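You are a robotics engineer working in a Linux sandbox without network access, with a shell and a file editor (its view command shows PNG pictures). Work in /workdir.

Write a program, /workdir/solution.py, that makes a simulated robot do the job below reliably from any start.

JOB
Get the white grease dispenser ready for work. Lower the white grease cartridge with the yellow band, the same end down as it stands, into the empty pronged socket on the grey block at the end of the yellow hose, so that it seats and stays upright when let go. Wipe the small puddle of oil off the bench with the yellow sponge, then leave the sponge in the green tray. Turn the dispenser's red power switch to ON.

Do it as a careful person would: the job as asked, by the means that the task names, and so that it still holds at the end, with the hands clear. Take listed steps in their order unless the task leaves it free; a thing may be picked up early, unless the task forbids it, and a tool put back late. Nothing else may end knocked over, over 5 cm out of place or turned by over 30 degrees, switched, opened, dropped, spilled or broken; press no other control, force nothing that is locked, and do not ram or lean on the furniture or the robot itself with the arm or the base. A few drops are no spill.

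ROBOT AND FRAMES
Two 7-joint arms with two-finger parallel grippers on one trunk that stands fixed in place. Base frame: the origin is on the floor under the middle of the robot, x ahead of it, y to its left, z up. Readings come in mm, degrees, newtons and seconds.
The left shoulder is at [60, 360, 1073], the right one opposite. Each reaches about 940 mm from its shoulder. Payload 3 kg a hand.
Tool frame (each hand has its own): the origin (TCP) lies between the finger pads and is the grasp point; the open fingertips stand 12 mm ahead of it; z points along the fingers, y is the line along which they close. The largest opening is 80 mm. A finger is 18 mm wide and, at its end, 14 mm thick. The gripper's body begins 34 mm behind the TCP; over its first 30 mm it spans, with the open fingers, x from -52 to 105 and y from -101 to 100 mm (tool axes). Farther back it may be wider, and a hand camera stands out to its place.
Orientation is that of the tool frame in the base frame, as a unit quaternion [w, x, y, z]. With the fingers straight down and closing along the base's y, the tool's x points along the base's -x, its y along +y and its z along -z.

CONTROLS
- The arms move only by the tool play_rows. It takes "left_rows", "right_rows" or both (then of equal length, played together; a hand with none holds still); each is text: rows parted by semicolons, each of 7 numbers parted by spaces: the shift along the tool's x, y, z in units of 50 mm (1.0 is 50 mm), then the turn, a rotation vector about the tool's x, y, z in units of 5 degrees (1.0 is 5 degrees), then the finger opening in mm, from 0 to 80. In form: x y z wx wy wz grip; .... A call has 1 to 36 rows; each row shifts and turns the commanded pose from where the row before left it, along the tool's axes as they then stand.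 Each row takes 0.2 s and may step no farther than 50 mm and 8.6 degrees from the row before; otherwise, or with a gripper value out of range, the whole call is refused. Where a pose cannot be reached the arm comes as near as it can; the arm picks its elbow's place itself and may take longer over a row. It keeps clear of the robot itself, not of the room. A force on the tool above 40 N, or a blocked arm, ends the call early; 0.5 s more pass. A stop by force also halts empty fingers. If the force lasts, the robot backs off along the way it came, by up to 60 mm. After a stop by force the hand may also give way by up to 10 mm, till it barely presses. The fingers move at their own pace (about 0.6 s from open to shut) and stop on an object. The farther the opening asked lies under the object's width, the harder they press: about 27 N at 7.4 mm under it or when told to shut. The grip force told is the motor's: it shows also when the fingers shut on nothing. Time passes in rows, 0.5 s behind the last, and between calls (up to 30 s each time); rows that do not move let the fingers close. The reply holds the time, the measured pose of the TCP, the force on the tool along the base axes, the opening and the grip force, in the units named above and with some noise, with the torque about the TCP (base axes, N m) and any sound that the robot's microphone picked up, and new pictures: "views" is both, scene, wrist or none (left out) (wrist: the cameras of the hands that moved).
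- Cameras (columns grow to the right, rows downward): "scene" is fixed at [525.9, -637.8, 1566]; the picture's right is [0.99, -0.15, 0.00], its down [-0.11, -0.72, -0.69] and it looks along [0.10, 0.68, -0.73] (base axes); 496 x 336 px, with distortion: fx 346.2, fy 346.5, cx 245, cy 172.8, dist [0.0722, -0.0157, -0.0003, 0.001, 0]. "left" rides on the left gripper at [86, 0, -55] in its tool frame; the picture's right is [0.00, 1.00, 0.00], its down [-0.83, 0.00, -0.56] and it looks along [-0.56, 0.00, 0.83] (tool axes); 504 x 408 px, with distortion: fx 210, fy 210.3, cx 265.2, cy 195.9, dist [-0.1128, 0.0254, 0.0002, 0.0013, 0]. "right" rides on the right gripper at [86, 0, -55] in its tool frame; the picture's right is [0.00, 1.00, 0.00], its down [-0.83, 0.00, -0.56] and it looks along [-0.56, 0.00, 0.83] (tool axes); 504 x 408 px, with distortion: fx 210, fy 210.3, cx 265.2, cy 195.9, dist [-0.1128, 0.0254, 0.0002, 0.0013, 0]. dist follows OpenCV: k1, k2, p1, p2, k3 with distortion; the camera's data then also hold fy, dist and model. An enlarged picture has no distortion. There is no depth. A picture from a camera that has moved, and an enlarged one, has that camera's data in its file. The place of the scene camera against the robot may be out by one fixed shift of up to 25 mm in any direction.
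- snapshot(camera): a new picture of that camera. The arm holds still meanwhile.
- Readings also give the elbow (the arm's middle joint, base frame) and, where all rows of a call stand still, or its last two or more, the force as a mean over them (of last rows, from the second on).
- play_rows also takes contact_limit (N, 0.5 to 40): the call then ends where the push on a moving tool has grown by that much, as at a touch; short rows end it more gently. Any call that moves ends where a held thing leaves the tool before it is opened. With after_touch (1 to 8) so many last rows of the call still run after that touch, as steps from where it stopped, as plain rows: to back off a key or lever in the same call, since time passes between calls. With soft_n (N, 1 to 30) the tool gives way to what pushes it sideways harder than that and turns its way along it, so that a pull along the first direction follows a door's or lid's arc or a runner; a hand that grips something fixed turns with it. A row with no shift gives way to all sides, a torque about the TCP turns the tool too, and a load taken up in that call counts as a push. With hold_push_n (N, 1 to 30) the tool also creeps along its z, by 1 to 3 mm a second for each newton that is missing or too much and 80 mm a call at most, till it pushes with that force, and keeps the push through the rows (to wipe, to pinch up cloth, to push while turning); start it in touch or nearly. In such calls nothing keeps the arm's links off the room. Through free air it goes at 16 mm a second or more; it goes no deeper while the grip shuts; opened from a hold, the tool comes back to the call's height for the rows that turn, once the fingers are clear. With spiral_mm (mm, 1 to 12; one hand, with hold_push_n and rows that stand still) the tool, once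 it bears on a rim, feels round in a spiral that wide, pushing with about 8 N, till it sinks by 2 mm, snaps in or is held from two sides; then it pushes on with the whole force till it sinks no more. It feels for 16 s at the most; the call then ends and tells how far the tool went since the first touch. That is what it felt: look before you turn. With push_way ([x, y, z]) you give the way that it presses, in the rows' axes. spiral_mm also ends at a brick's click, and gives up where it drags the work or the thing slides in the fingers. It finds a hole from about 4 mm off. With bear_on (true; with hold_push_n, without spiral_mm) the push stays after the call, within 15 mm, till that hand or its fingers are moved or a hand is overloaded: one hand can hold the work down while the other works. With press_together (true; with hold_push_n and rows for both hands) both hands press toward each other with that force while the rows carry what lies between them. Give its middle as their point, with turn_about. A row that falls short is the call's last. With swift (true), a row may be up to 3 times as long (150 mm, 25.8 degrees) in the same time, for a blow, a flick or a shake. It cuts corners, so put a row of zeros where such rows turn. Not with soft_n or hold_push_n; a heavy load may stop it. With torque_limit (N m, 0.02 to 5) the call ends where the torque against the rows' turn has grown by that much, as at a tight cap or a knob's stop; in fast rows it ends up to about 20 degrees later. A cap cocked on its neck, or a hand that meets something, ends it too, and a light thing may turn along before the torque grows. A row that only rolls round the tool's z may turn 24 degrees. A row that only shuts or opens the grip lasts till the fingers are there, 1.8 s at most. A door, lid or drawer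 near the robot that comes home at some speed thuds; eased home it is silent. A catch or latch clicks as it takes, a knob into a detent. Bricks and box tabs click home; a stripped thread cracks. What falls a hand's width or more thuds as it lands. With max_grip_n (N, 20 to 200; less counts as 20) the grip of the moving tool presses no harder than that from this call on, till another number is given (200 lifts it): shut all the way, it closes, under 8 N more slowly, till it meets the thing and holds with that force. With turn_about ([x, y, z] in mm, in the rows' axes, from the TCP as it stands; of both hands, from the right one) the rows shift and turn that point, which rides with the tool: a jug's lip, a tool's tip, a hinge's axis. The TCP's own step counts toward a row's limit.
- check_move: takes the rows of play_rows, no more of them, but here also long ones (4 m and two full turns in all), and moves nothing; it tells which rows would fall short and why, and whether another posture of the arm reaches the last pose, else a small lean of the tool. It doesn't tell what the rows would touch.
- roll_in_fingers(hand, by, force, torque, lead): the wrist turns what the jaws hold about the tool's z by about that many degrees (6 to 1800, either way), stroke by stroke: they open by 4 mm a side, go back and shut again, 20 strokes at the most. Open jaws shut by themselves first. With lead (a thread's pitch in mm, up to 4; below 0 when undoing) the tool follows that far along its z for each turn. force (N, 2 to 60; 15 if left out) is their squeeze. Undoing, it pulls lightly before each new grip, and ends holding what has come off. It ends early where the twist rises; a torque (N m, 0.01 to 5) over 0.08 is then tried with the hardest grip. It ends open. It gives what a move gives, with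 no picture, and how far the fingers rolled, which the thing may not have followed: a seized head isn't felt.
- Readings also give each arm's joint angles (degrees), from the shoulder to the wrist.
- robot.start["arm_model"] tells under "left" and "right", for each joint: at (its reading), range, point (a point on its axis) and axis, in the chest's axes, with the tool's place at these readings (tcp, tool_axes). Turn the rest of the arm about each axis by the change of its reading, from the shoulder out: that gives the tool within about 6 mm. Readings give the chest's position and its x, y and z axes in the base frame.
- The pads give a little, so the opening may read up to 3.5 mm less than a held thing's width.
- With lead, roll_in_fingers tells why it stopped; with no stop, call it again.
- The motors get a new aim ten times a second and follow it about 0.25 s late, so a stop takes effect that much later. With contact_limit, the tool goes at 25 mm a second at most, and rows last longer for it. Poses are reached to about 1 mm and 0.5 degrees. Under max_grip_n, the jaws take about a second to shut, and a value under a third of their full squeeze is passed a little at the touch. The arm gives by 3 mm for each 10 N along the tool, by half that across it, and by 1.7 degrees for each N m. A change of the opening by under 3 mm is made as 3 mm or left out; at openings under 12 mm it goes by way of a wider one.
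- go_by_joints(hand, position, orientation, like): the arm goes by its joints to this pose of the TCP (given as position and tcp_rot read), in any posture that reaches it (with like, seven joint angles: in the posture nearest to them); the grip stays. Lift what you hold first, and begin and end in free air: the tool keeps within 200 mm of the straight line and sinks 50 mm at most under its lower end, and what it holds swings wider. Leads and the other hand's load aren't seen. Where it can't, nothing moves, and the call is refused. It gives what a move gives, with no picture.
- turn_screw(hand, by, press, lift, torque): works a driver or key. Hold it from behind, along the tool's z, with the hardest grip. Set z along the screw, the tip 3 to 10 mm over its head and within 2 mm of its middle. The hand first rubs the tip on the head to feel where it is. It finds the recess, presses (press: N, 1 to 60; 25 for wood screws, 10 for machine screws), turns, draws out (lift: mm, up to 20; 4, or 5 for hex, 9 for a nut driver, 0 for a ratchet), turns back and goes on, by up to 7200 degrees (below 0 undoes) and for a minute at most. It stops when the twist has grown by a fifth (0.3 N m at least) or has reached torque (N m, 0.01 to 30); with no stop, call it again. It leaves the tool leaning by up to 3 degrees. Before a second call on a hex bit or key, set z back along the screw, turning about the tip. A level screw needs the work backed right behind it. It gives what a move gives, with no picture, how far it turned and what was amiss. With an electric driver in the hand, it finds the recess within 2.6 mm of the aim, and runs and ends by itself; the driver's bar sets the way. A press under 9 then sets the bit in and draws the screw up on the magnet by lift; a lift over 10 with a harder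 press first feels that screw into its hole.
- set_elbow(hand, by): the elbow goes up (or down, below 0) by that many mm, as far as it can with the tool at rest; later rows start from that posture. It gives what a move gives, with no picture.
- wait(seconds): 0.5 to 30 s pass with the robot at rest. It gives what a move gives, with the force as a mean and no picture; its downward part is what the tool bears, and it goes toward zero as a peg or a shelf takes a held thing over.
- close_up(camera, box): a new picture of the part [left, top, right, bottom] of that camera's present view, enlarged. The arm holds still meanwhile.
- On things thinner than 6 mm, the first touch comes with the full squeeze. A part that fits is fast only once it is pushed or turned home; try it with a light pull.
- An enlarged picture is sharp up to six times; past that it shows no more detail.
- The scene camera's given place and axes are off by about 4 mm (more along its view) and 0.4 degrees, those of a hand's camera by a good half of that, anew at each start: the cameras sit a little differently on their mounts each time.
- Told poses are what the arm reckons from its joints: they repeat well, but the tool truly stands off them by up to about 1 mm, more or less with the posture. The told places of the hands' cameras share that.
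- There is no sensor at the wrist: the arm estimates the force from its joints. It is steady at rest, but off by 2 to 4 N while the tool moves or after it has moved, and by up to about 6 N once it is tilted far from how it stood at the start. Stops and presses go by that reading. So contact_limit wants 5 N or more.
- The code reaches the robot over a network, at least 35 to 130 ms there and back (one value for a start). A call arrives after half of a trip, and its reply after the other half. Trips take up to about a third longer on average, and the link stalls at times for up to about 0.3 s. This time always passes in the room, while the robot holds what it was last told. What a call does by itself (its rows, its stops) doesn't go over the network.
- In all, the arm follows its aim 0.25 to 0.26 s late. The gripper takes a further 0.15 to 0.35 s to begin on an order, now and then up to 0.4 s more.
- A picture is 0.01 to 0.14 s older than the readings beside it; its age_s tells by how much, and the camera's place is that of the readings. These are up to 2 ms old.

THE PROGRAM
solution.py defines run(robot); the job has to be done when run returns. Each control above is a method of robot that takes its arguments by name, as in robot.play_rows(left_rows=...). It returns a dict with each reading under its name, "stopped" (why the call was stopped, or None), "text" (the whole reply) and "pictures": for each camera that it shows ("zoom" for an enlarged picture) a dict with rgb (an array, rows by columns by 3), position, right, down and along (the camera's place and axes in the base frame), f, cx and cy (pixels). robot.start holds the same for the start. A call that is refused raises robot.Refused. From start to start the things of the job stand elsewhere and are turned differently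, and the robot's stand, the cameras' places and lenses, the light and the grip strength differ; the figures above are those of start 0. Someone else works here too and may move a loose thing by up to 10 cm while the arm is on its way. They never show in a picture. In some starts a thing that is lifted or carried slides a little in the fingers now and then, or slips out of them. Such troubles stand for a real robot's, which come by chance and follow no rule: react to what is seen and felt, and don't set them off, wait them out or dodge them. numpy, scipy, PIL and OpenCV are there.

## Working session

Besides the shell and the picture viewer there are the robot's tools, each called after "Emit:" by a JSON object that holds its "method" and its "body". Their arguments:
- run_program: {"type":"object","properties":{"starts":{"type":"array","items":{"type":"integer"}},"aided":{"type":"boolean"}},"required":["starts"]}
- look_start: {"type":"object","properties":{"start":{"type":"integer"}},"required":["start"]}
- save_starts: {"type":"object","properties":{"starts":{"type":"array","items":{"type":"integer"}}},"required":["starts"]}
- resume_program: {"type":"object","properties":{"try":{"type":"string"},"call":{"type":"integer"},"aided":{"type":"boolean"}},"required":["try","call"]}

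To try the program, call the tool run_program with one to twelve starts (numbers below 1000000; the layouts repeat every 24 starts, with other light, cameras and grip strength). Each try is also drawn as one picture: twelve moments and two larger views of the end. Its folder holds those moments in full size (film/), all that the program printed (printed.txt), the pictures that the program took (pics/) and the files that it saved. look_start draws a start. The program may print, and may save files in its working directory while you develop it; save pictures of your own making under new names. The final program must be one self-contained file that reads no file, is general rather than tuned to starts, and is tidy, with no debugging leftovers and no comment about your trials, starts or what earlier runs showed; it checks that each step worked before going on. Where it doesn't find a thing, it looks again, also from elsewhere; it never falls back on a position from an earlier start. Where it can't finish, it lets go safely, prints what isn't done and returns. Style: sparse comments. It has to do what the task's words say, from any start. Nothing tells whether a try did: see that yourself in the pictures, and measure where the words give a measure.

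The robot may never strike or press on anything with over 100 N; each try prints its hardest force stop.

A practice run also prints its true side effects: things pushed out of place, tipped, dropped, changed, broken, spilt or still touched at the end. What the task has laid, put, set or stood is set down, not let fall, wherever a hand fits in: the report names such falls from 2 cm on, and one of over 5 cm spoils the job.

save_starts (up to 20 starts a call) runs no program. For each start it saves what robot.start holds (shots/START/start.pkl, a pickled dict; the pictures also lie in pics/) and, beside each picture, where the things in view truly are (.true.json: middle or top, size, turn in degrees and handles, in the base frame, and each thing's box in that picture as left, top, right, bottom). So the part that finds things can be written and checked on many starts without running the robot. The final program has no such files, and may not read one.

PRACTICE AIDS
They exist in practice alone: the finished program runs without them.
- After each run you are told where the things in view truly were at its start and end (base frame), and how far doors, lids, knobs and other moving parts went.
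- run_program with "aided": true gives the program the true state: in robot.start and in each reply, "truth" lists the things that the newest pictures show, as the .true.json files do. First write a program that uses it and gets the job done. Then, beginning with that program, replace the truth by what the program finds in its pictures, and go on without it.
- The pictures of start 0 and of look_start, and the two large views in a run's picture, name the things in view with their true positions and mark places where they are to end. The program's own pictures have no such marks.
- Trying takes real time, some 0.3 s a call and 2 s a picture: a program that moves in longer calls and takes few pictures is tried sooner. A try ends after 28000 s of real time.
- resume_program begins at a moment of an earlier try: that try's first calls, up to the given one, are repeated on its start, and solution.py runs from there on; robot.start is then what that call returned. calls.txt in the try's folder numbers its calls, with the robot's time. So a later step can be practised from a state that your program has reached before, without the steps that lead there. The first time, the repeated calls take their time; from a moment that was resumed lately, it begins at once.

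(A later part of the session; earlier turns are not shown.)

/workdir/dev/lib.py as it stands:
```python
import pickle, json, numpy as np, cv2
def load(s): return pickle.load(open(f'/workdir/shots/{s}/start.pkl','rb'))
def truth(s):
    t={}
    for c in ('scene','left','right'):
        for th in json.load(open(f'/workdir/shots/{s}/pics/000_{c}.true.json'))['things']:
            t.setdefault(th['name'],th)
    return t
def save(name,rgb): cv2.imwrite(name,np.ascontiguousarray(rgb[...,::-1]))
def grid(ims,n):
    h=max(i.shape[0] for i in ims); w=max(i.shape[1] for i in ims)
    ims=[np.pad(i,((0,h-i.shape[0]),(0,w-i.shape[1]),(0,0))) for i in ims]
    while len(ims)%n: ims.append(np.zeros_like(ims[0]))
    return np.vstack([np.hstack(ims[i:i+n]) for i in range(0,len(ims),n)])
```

View /workdir/dev/g0.png

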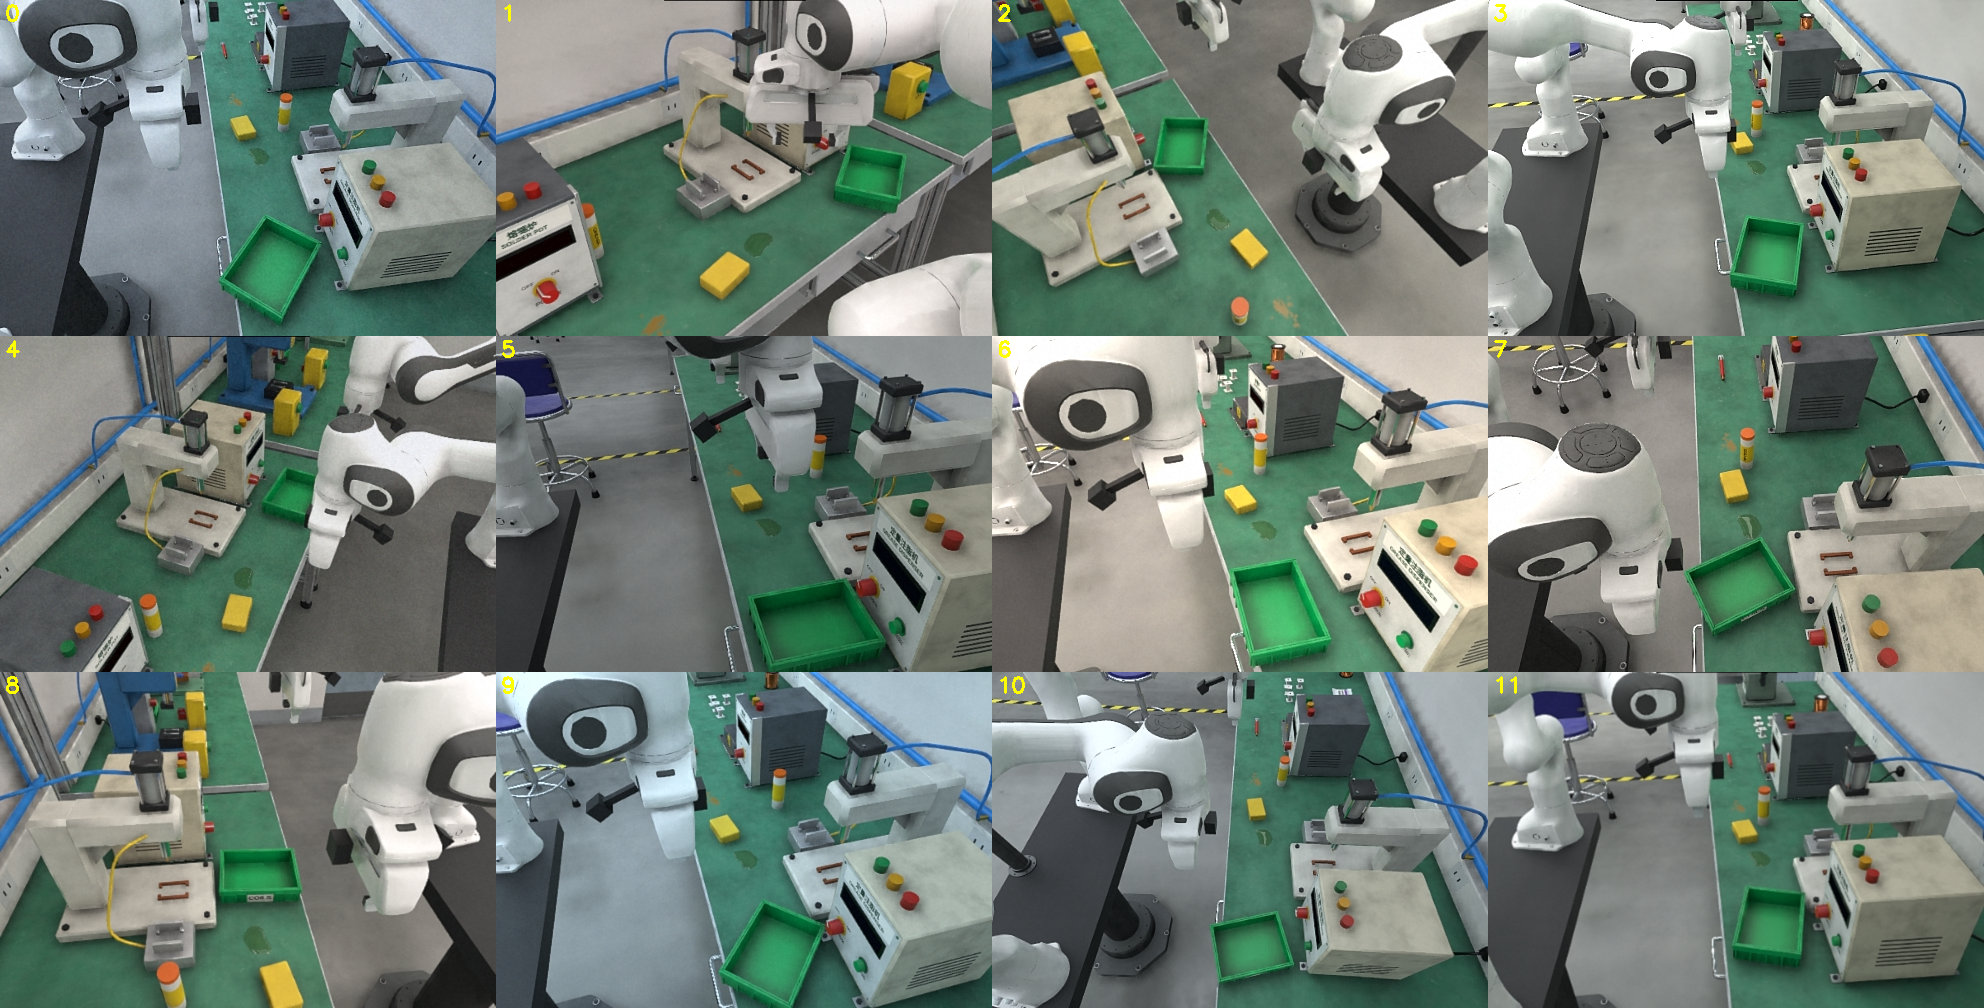

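View /workdir/dev/g1.png

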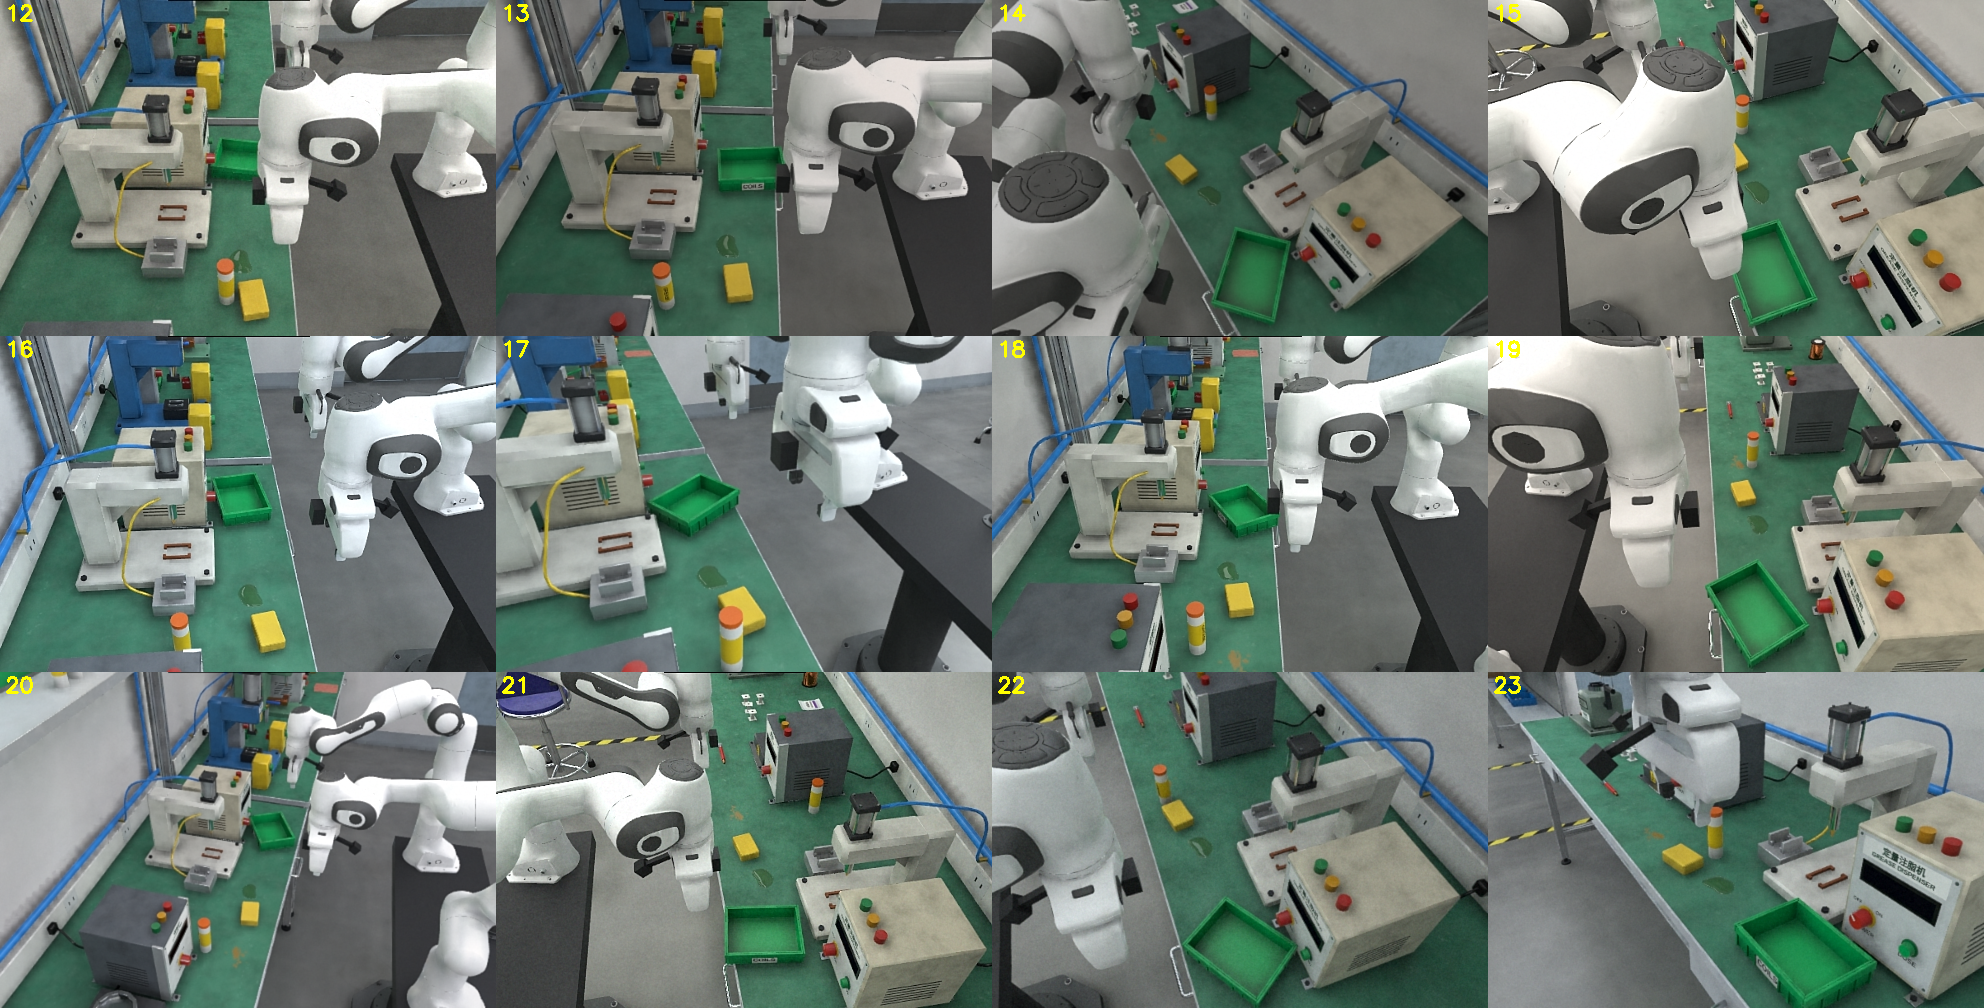

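```bash
cd /workdir/dev; python3 -c "
from lib import *
for c in ('left','right'):
  ims=[]
  for s in (0,1,2,3,5,7,12,13,14,16,21,22):
    im=load(s)['pictures'][c]['rgb'].copy(); cv2.putText(im,str(s),(5,20),0,0.7,(255,255,0),2); ims.append(im)
  save(f'g{c}.png',grid(ims,4))
"
```

```text
(no output)
```

View /workdir/dev/gleft.png

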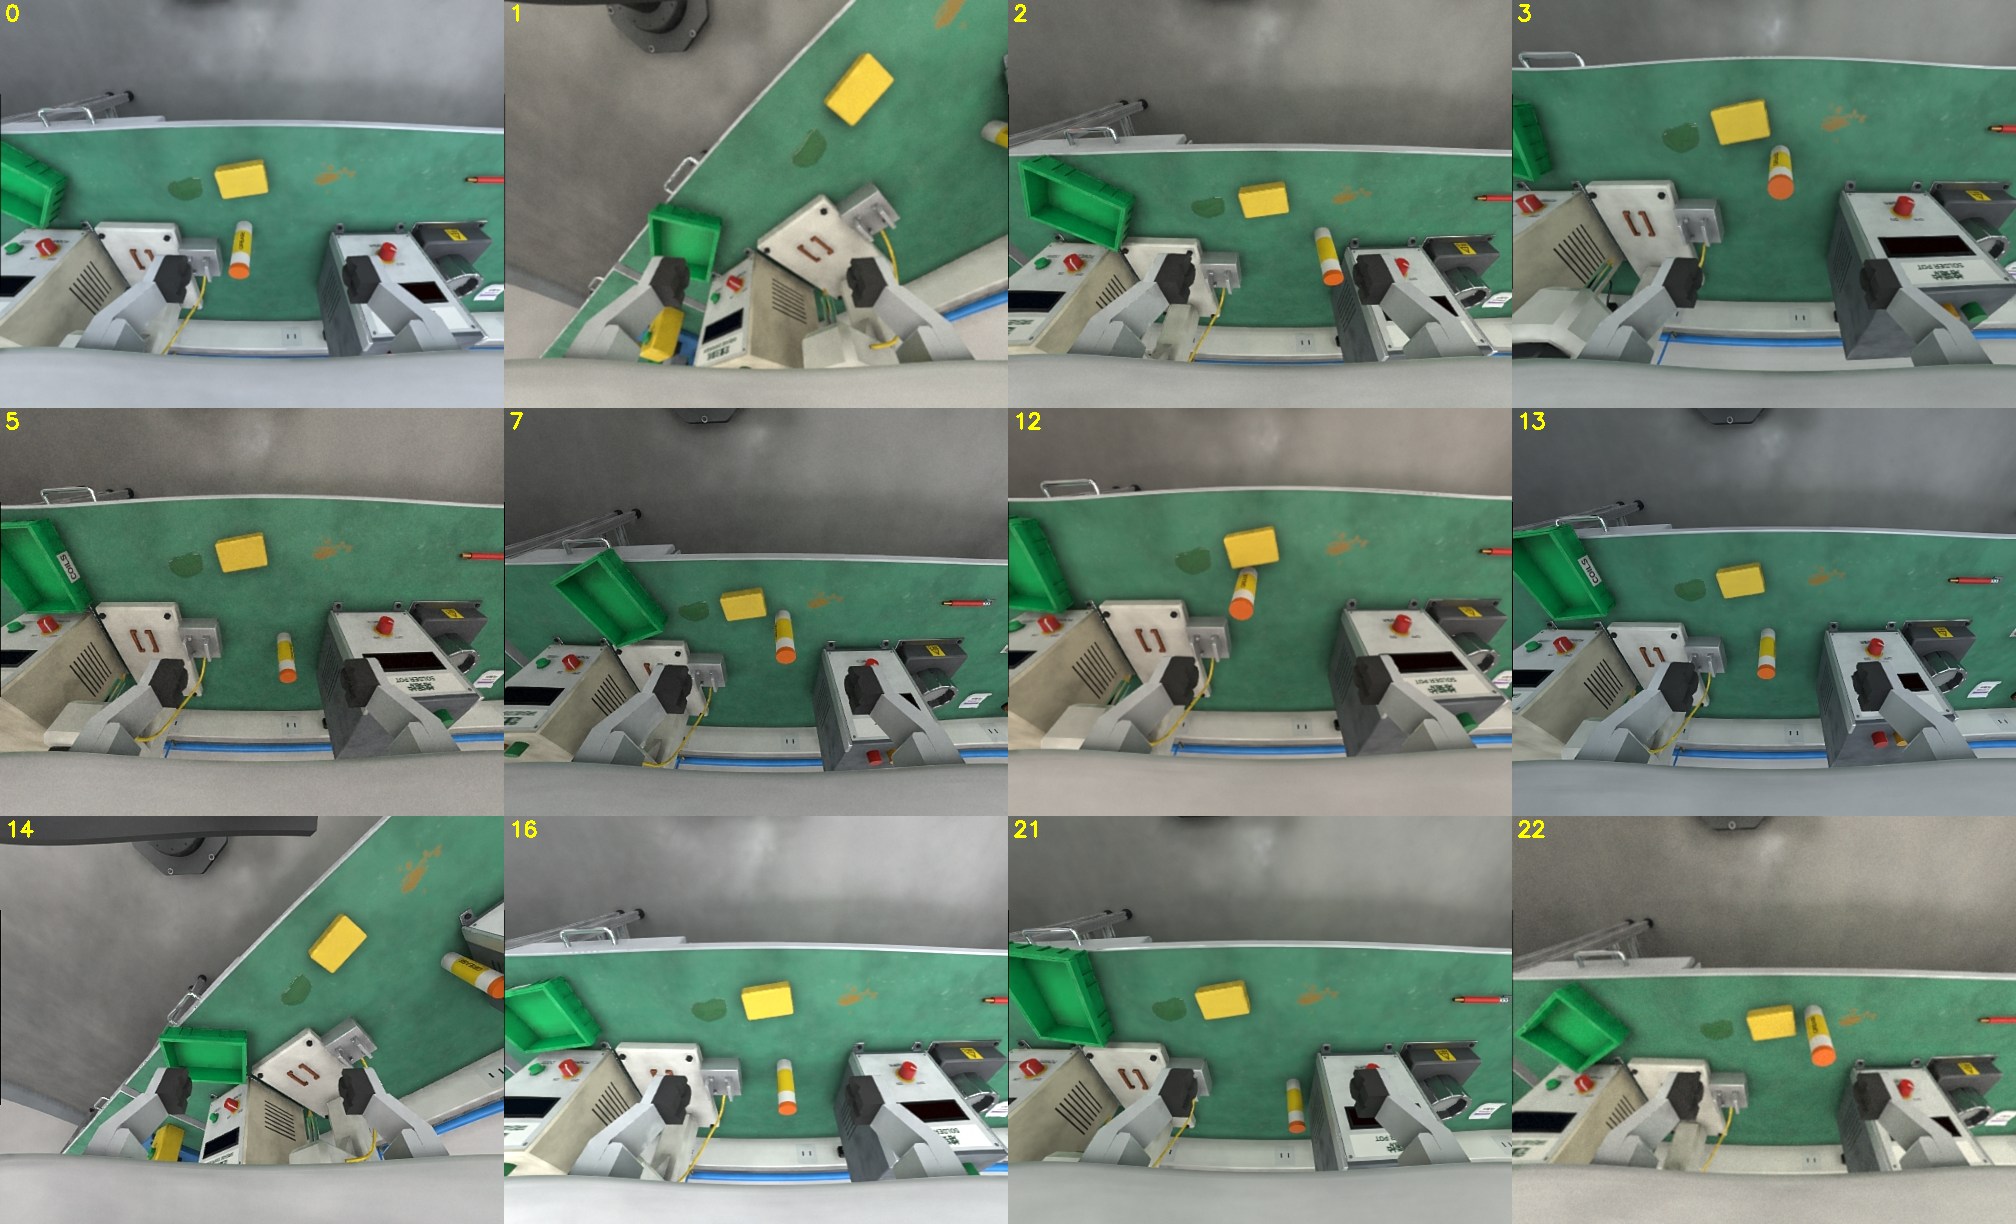

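View /workdir/dev/gright.png

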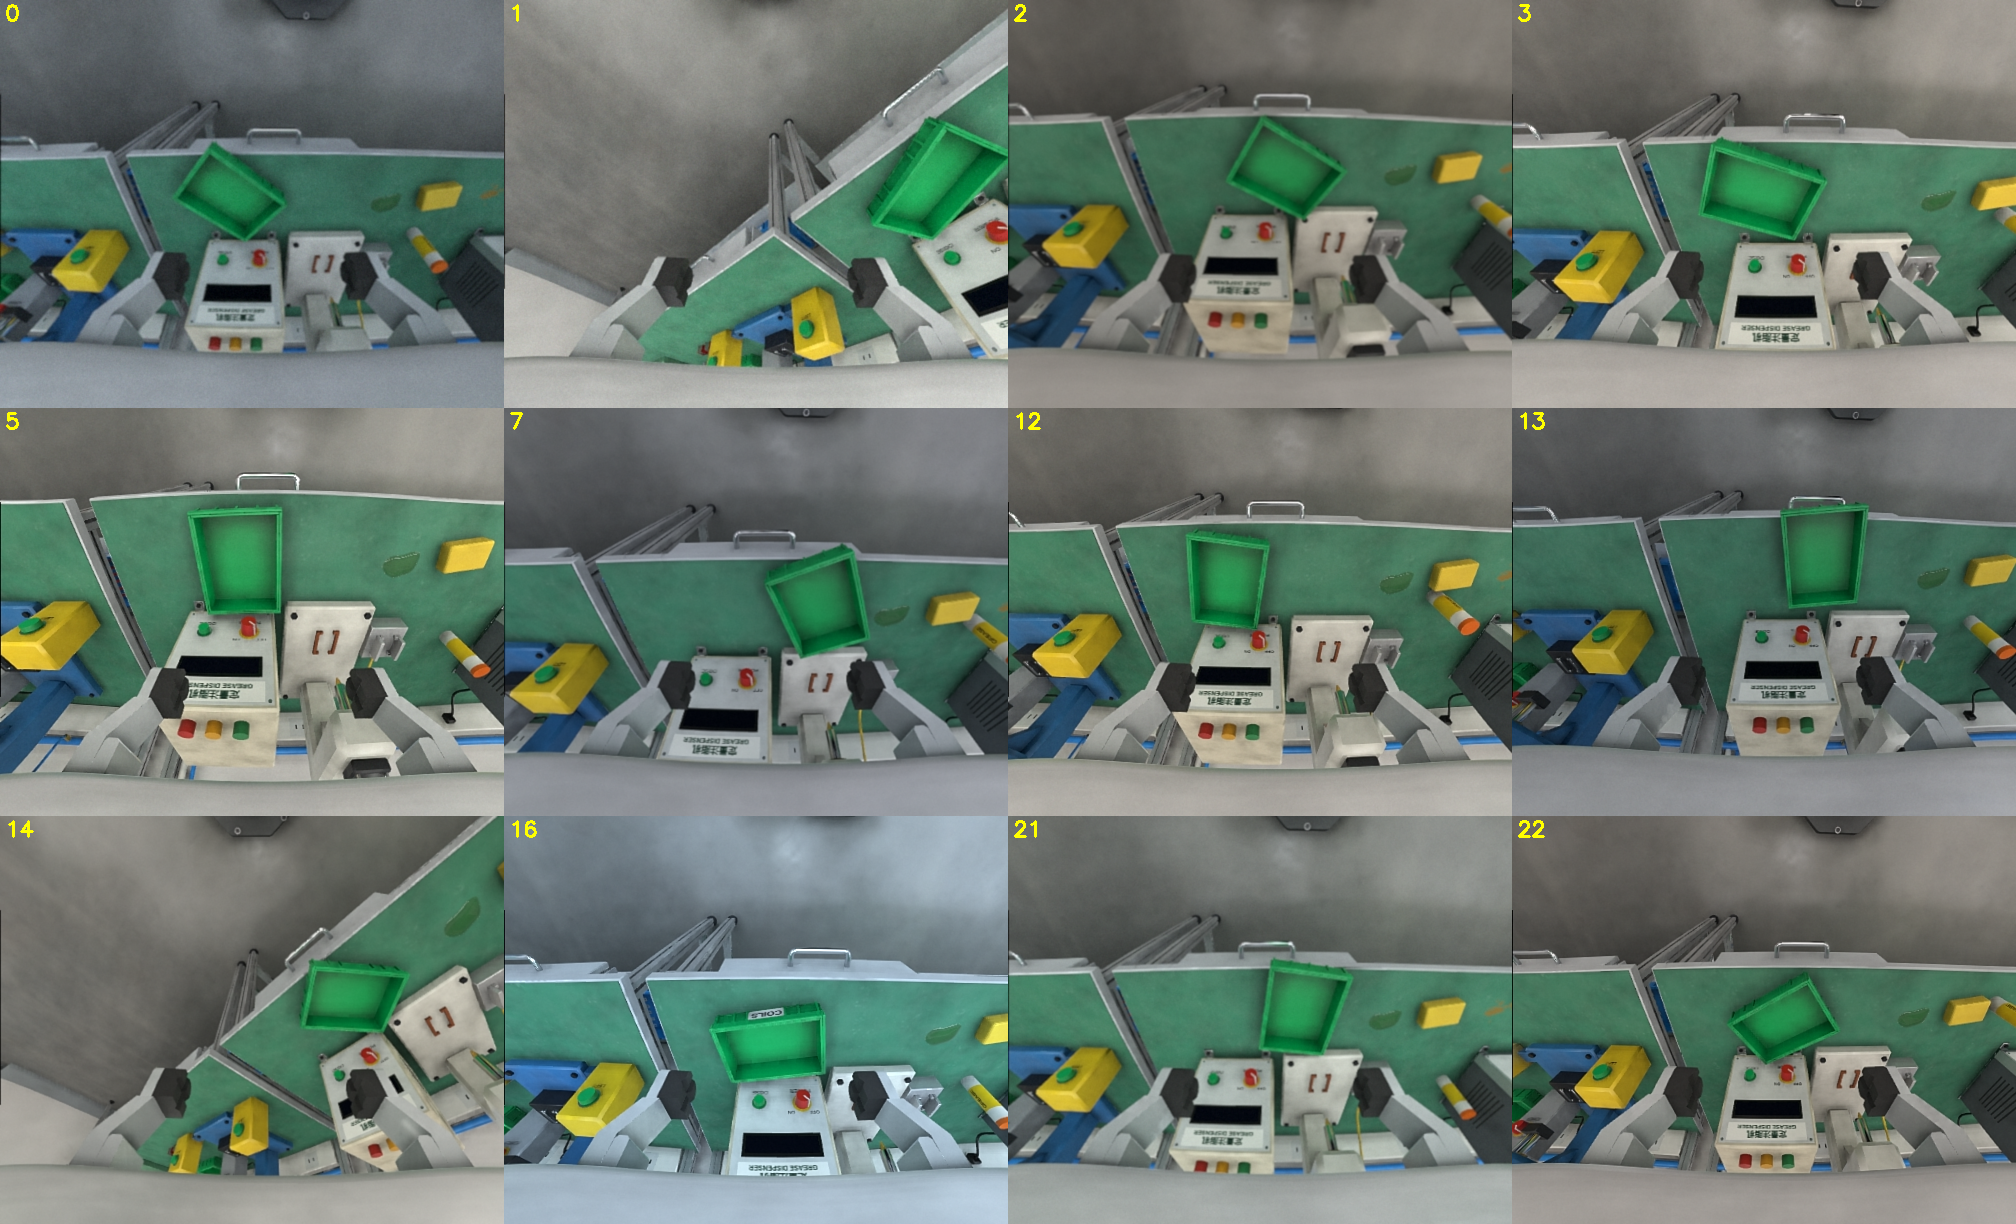

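```bash
cd /workdir/dev; cat > base0.py <<'E'
import numpy as np, cv2, pickle
from scipy.spatial.transform import Rotation as Rot
def unit(v):
    v=np.asarray(v,float); return v/np.linalg.norm(v)
def qmat(q): return Rot.from_quat([q[1],q[2],q[3],q[0]]).as_matrix()
def matq(R):
    q=Rot.from_matrix(R).as_quat(); return [float(q[3]),float(q[0]),float(q[1]),float(q[2])]
def rot(axis,deg): return Rot.from_rotvec(unit(axis)*np.radians(deg)).as_matrix()
DOWN=np.diag([-1.,1,-1])
def aim(az,pitch,roll=0):
    return rot([0,0,1],az)@rot([0,1,0],pitch-90)@DOWN@rot([0,0,1],roll)
class Arm:
    def __init__(s,robot,hand):
        s.robot=robot; s.hand=hand; s.read(robot.start); s.grip=80
    def read(s,r):
        s.r=r; s.p=np.array(r[s.hand+'_position']); s.R=qmat(r[s.hand+'_tcp_rot']); s.q=r[s.hand+'_joint angles']
    def rows(s,way,step=40,turn=7):
        p,R=s.p,s.R; out=[]
        for p1,R1 in way:
            p1=np.asarray(p1,float); w=Rot.from_matrix(R.T@R1).as_rotvec()
            n=max(1,int(np.ceil(max(np.linalg.norm(p1-p)/step,np.degrees(np.linalg.norm(w))/turn))))
            d=(p1-p)/n
            for i in range(n):
                out.append([*(R.T@d/50),*(np.degrees(w)/n/5),s.grip]); R=R@Rot.from_rotvec(w/n).as_matrix()
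            p=p1
        return out
    def play(s,rows,**k):
        for i in range(0,len(rows),36):
            r=s.robot.play_rows(**{s.hand+'_rows':';'.join(' '.join('%.4f'%x for x in w) for w in rows[i:i+36])},**k); s.read(r)
            if r['stopped']: print('STOP',r['stopped']); break
        return r
    def go(s,p,R=None,step=40,turn=7,**k):
        R=s.R if R is None else R
        r=s.play(s.rows([(p,R)],step,turn),**k)
        print(s.hand,'err',np.round(s.p-p,1),round(np.degrees(Rot.from_matrix(s.R.T@R).magnitude()),2),s.q,r[s.hand+'_contact_force'],r['clock'])
        return r
    def fingers(s,g,**k):
        s.grip=g; r=s.play([[0,0,0,0,0,0,g]],**k); print('width',r[s.hand+'_gripper_width'],r[s.hand+'_grip_force']); return r
    def snap(s): return s.robot.snapshot(camera=s.hand)['pictures'][s.hand]
E
cat > e1.py <<'E'
def run(robot):
    L=Arm(robot,'left'); R=Arm(robot,'right'); out={}
    def shot(n,a,box=None):
        r=robot.snapshot(camera=a.hand); out[n]=r['pictures'][a.hand]
        if box: out[n+'z']=robot.close_up(camera=a.hand,box=box)['pictures']['zoom']
        return r
    r=L.go([700,150,1100],aim(-10,60)); print(r['text'])
    shot('l1',L,[165,100,365,260])
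    L.go([800,115,1020],aim(-10,60)); shot('l2',L,[165,100,365,260])
    L.go([700,200,1100],aim(-10,60))
    L.go([700,200,1100],aim(-10,45,-90))
    L.go([720,200,1100],aim(-10,40,-180)); shot('l3',L,[165,100,365,260])
    L.go([870,130,1030],aim(-15,35,-180)); shot('l4',L,[185,130,345,260])
    L.go([860,330,1060],aim(0,35,-180)); shot('l5',L)
    L.go([660,200,1000],aim(-15,55,-180)); shot('l6',L,[165,100,365,260])
    L.go([600,300,1100],aim(0,55,-180)); shot('l7',L)
    R.go([650,-206,1000],aim(0,70)); shot('r1',R,[165,130,365,290])
    R.go([730,-206,960],aim(0,55)); shot('r2',R,[165,160,365,320])
    R.go([650,-206,1050],aim(0,55))
    R.go([650,-206,1050],aim(0,40,-90))
    R.go([650,-206,1000],aim(0,20,-180)); shot('r3',R)
    R.go([750,-206,930],aim(0,20,-180)); shot('r4',R,[185,130,345,260])
    out['s']=robot.snapshot(camera='scene')['pictures']['scene']
    pickle.dump(out,open('e1.pkl','wb'))
E
cat base0.py e1.py > ../solution.py
```

```text
(no output)
```

Emit:
{"method": "run_program", "body": {"starts": [0]}}

```text
start 0: the program ran to its end; ended at 33 s after 35 calls; force stops 0; side effects: none; picture: runs/003_start0/film.png
truly, at the start (base frame, mm): grease cartridge middle [803.0, 225.0, 882.0], turned -93.0 degrees; cartridge socket top [890.0, 115.0, 860.0], turned -90.0 degrees; sponge middle [670.0, 230.0, 835.0]; parts tray middle [660.0, -268.0, 845.0], turned 49.0 degrees; grease dispenser power switch middle [795.0, -206.0, 905.0], turned to 0.0 degrees (shut 0.0, open 90.0); solder pot power switch middle [795.0, 520.0, 905.0], turned to 0.0 degrees (shut 0.0, open 90.0); grease dispenser dose button middle [801.0, -294.0, 905.0], slid to -0.0 (shut 0.0, open 2.0)
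truly, at the end (base frame, mm): grease cartridge middle [803.0, 225.0, 882.0], turned -93.0 degrees; cartridge socket top [890.0, 115.0, 860.0], turned -90.0 degrees; sponge middle [670.0, 230.0, 835.0]; parts tray middle [660.0, -268.0, 845.0], turned 49.0 degrees; grease dispenser power switch middle [795.0, -206.0, 905.0], turned to 0.0 degrees (shut 0.0, open 90.0); grease dispenser dose button middle [801.0, -294.0, 905.0], slid to -0.0 (shut 0.0, open 2.0); coil bench right drawer middle [709.0, -170.0, 721.0], slid to 0.0 (shut 0.0, open 336.0); grease dispenser grease nozzle middle [890.0, -30.0, 1025.0], slid to -0.0 (shut 0.0, open 77.0); solder pot power switch middle [795.0, 520.0, 905.0], turned to 0.0 degrees (shut 0.0, open 90.0)
truly, parts that move: grease dispenser power switch turns from 0 (shut) to 90 (open) degrees: 0 at the start, 0 to 0 on the way, 0 at the end; solder pot power switch turns from 0 (shut) to 90 (open) degrees: 0 at the start, 0 to 0 on the way, 0 at the end; grease dispenser dose button slides from 0 (shut) to 2 (open) mm: -0 at the start, -0 to -0 on the way, -0 at the end; grease dispenser grease nozzle slides from 0 (shut) to 77 (open) mm: -0 at the start, -0 to -0 on the way, -0 at the end; coil bench right drawer slides from 0 (shut) to 336 (open) mm: 0 at the start, 0 to 0 on the way, 0 at the end
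left err [-0.1 -0.6 -0.1] 0.36 [10.1, 8.3, 8.6, 114.2, -10.6, 28.2, 16.0] [2.3, 1.6, 0.2] 1.8
clock: 1.8
left_position: [699.9, 149.4, 1099.9]
left_tcp_rot: [0.257, 0.086, 0.962, -0.025]
left_contact_force: [2.3, 1.6, 0.2]
left_wrist_torque: [0.03, 0.57, 0.11]
left_gripper_width: 80.0
left_grip_force: 0.1
left_joint angles: [10.1, 8.3, 8.6, 114.2, -10.6, 28.2, 16.0]
left_elbow: [183.0, 325.9, 1374.0]
right_position: [488.2, -191.7, 1172.7]
right_tcp_rot: [0.0, 0.0, 1.0, 0.0]
right_contact_force: [-1.1, 0.3, -0.3]
right_wrist_torque: [0.05, 0.16, -0.23]
right_gripper_width: 80.0
right_grip_force: 0.1
right_joint angles: [11.1, -18.5, 9.0, 123.1, 3.0, 75.2, 18.9]
right_elbow: [35.2, -352.0, 1399.0]
left joints allow a turn about the tool's z of: [230.0, -100.0]
chest position: [0.3, -0.2, 1073.0]
chest axes: [[1.0, -0.0001, -0.0001], [0.0001, 1.0, 0.0001], [0.0001, -0.0001, 1.0]]
left err [0.4 0.2 0.3] 0.39 [13.3, 31.8, 6.1, 91.4, -15.6, 28.2, 19.7] [0.6, 1.9, 0.1] 3.5
left err [-0.5  0.5 -0.6] 0.55 [5.3, 5.9, 8.9, 118.0, -7.2, 25.9, 9.7] [0.6, -0.6, 0.5] 5.2
left err [ 0.6  0.2 -0.5] 0.38 [17.4, 5.3, -5.1, 126.3, -14.9, 3.7, 107.0] [1.1, 1.7, 0.9] 8.7
left err [-1.  -2.   0.6] 5.32 [89.7, 39.7, -80.5, 115.6, 89.1, 22.9, 118.4] [2.9, 0.8, 1.2] 11.9
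left err [-57.3  27.9  25.7] 2.8 [62.2, 43.6, -53.1, 94.3, 88.8, 16.1, 119.4] [1.4, 1.0, 0.5] 13.5
left err [-11.8 -44.2  -0.8] 3.85 [49.6, 44.3, -50.0, 91.1, 91.0, 13.9, 118.6] [1.9, 0.7, 1.0] 15.9
left err [115.7  54.7  36.6] 14.14 [66.6, 40.9, -62.4, 106.6, 90.3, 20.7, 118.4] [1.8, 1.2, 0.7] 18.0
left err [170.1 -44.4 -61.5] 14.84 [66.8, 39.0, -61.7, 107.7, 89.6, 19.4, 117.8] [2.7, 1.0, 0.9] 19.0
right err [-0.5 -0.1  1.2] 0.25 [7.5, 8.0, 7.5, 125.8, -12.7, 27.6, 25.0] [-1.2, -1.5, 0.0] 20.9
right err [ 0.1  0.  -1.2] 0.26 [16.7, 22.8, -6.9, 117.2, -35.3, 6.9, 45.0] [1.4, 1.1, -1.3] 22.6
right err [ 0.2  0.  -0.6] 0.23 [17.1, 1.9, -4.2, 131.7, -31.3, 14.1, 41.1] [1.4, 0.4, -1.1] 24.2
right err [ 0.  -0.3  0. ] 0.28 [15.6, 3.6, -7.1, 127.2, -94.7, 6.3, 10.8] [0.1, 1.4, 0.5] 27.4
right err [ 0.1 -0.1 -0.4] 0.28 [20.4, 7.2, -4.4, 130.4, -149.7, 30.3, -20.9] [1.4, 0.2, 0.5] 30.8
right err [-0.2  0.2  0.8] 0.05 [17.1, 28.4, -3.7, 109.8, -154.4, 29.7, -16.2] [-1.9, 0.7, 0.7] 32.3
```

```bash
cd /workdir/dev; ls ../runs/003_start0 ../runs/003_start0/film; cat ../runs/003_start0/calls.txt | head -8; python3 -c "
from lib import *
o=pickle.load(open('../runs/003_start0/e1.pkl','rb'))
print({k:v['rgb'].shape for k,v in o.items()})
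print({a:b for a,b in o['l2z'].items() if a!='rgb'})
ims=[]
for k in ['l1','l2','l4','l5','l6','r1','r2','r3','r4']:
    im=o[k]['rgb'].copy(); cv2.putText(im,k,(5,20),0,0.7,(255,255,0),2); ims.append(im)
save('a.png',grid(ims,3))
ims=[]
for k in ['l1z','l2z','l4z','r1z','r2z','r4z']:
    im=o[k]['rgb'].copy(); cv2.putText(im,k,(5,20),0,0.7,(255,255,0),2); ims.append(im)
save('b.png',grid(ims,3))
"
```

```text
../runs/003_start0:
calls.txt
e1.pkl
film
film.png
pics
printed.txt
solution.py

../runs/003_start0/film:
00_0s.png
01_5s.png
02_5s.png
03_12s.png
04_18s.png
05_18s.png
06_24s.png
07_24s.png
08_31s.png
09_33s.png
10_33s.png
11_33s.png
1 1.8 s play_rows
2 1.9 s snapshot
3 2.0 s close_up
4 3.5 s play_rows
5 3.5 s snapshot
6 3.7 s close_up
7 5.2 s play_rows
8 8.7 s play_rows
{'l1': (408, 504, 3), 'l1z': (408, 504, 3), 'l2': (408, 504, 3), 'l2z': (408, 504, 3), 'l3': (408, 504, 3), 'l3z': (408, 504, 3), 'l4': (408, 504, 3), 'l4z': (408, 504, 3), 'l5': (408, 504, 3), 'l6': (408, 504, 3), 'l6z': (408, 504, 3), 'l7': (408, 504, 3), 'r1': (408, 504, 3), 'r1z': (408, 504, 3), 'r2': (408, 504, 3), 'r2z': (408, 504, 3), 'r3': (408, 504, 3), 'r4': (408, 504, 3), 'r4z': (408, 504, 3), 's': (336, 496, 3)}
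{'position': array([ 700.1,  132.6, 1024.6]), 'right': array([0.1702, 0.9854, 0.0046]), 'down': array([ 0.4306, -0.0787,  0.8991]), 'along': array([ 0.8864, -0.1511, -0.4378]), 'f': 503.5, 'cx': 253.1, 'cy': 245.3, 'age_s': 0.023}
```

View /workdir/dev/a.png

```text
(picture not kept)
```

View /workdir/dev/b.png

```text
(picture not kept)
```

```bash
cd /workdir/dev; cat >> lib.py <<'E'
def axes(c): return np.array([c['right'],c['down'],c['along']],float)
def proj(c,P):
    Q=(np.asarray(P,float)-c['position'])@axes(c).T
    x,y=Q[...,0]/Q[...,2],Q[...,1]/Q[...,2]
    if 'dist' in c:
        k1,k2,p1,p2,k3=c['dist']; r=x*x+y*y; s=1+r*(k1+r*(k2+r*k3))
        x,y=x*s+2*p1*x*y+p2*(r+2*x*x),y*s+p1*(r+2*y*y)+2*p2*x*y
    return np.stack([c['cx']+c['f']*x,c['cy']+c.get('fy',c['f'])*y],-1)
def ray(c,uv):
    K=np.array([[c['f'],0,c['cx']],[0,c.get('fy',c['f']),c['cy']],[0,0,1]])
    n=cv2.undistortPointsIter(np.array(uv,float).reshape(-1,1,2),K,np.array(c.get('dist',np.zeros(5))),None,None,(3,30,1e-9)).reshape(-1,2)
    d=np.c_[n,np.ones(len(n))]@axes(c); return d/np.linalg.norm(d,axis=1)[:,None]
def onz(c,uv,z,ax=2):
    d=ray(c,uv); return c['position']+d*((z-c['position'][ax])/d[:,ax])[:,None]
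def tri(obs):
    A=np.zeros((3,3)); b=np.zeros(3)
    for c,uv in obs:
        d=ray(c,uv)[0]; M=np.eye(3)-np.outer(d,d); A+=M; b+=M@c['position']
    p=np.linalg.solve(A,b); return np.round(p,1),[round(float(np.linalg.norm(proj(c,p)-uv)),1) for c,uv in obs]
def drawbox(im,c,lo,hi,T=lambda p:p,col=(255,0,255),k=1):
    import itertools
    C=np.array(list(itertools.product(*zip(lo,hi))),float)
    for i in range(8):
        for b in (1,2,4):
            if not i&b:
                P=T(np.linspace(C[i],C[i|b],12))
                Q=(P-c['position'])@axes(c).T
                ok=(Q[:,2]>20)&(np.hypot(Q[:,0],Q[:,1])<2*Q[:,2])
                if ok.sum()>1: cv2.polylines(im,[np.round(((proj(c,P[ok])+.5)*k-.5)*8).astype(np.int32)],False,col,1,cv2.LINE_AA,3)
E
python3 -c "
from lib import *
o=pickle.load(open('../runs/003_start0/e1.pkl','rb'))
S=np.array([890,115,0])
a,b,c=o['l4z'],o['l2z'],o['l1z']
print('block corners',onz(a,[(199,185),(368,142),(432,330),(249,381)],860)-S)
print('block corners l2z',onz(b,[(167,45),(385,15),(375,162)],860)-S)
print('wall top L far',tri([(a,(241,192)),(b,(345,190))])[0]-S)
print('wall top L near',tri([(a,(275,318)),(b,(342,115))])[0]-S)
print('wall top R near',tri([(a,(390,284)),(b,(222,124))])[0]-S)
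print('wall top R far',tri([(a,(351,165)),(b,(244,199))])[0]-S)
print('stub L near',tri([(a,(291,309)),(b,(320,89))])[0]-S)
print('stub R near',tri([(a,(364,291)),(b,(240,99))])[0]-S)
print('stub L far',tri([(a,(264,205)),(b,(324,159))])[0]-S)
print('stub R far',tri([(a,(331,188)),(b,(260,163))])[0]-S)
r2,r4,r1=o['r2z'],o['r4z'],o['r1z']
print('knob face',tri([(r2,(254,114)),(r4,(252,342)),(r1,(254,247))]))
print('knob edges',onz(r2,[(212,114),(295,114)],780,0))
print('collar',onz(r2,[(203,137),(305,137)],809,0))
"

```

```text
block corners [[ 45.78546296  43.74083793 860.        ]
 [ 46.01644267 -43.71324363 860.        ]
 [-50.69001536 -43.14400135 860.        ]
 [-51.36290064  43.16367424 860.        ]]
block corners l2z [[-48.09378866 -41.99580529 860.        ]
 [-47.39521225  45.36954901 860.        ]
 [ 50.874776    45.85383281 860.        ]]
wall top L far [ 25.1  26.4 892.3]
wall top L near [-32.   26.1 893.3]
wall top R near [-30.  -23.5 889.2]
wall top R far [ 24.8 -23.9 892.2]
stub L near [-27.3  17.9 874.5]
stub R near [-27.9 -15.6 875. ]
stub L far [ 22.4  17.2 874.6]
stub R far [ 23.1 -15.6 872.5]
knob face (array([ 783.4, -206. ,  903.1]), [1.8, 0.8, 1.3])
knob edges [[ 780.         -219.69789423  904.88906225]
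 [ 780.         -193.02133054  904.77870244]]
collar [[ 809.         -225.37821559  904.5530656 ]
 [ 809.         -186.98831281  904.39328194]]
```

```bash
cd /workdir/dev; cat > ov.py <<'E'
from lib import *
import sys
o=pickle.load(open('../runs/003_start0/e1.pkl','rb'))
def station(s):
    t=truth(s)['cartridge socket']; a=np.radians(t['yaw']+90); R=np.array([[np.cos(a),-np.sin(a),0],[np.sin(a),np.cos(a),0],[0,0,1]]); O=np.array([*t['top'][:2],0])
    return lambda p:p@R.T+O
exec(open('boxes.py').read())
ims=[]
for s,c in [(0,o['l1']),(0,o['l5']),(0,o['r3']),(3,load(3)['pictures']['left']),(12,load(12)['pictures']['scene']),(23,load(23)['pictures']['scene'])]:
    im=cv2.resize(c['rgb'],None,fx=1.5,fy=1.5,interpolation=cv2.INTER_CUBIC)
    for lo,hi in B: drawbox(im,c,lo,hi,station(s),k=1.5)
    ims.append(im)
save('a.png',grid(ims,2))
E
cat > boxes.py <<'E'
B=[((-80,-445,820),(170,-285,1060)),((-100,-245,820),(200,-45,845)),((-40,-185,1040),(180,-105,1100)),((-30,-175,1100),(30,-115,1220)),((-80,325,820),(170,485,1040)),((-48,-44,820),(48,44,860)),((110,-180,845),(180,-110,1040)),((-330,-560,819),(330,900,820))]
E
python3 ov.py
```

```text
(no output)
```

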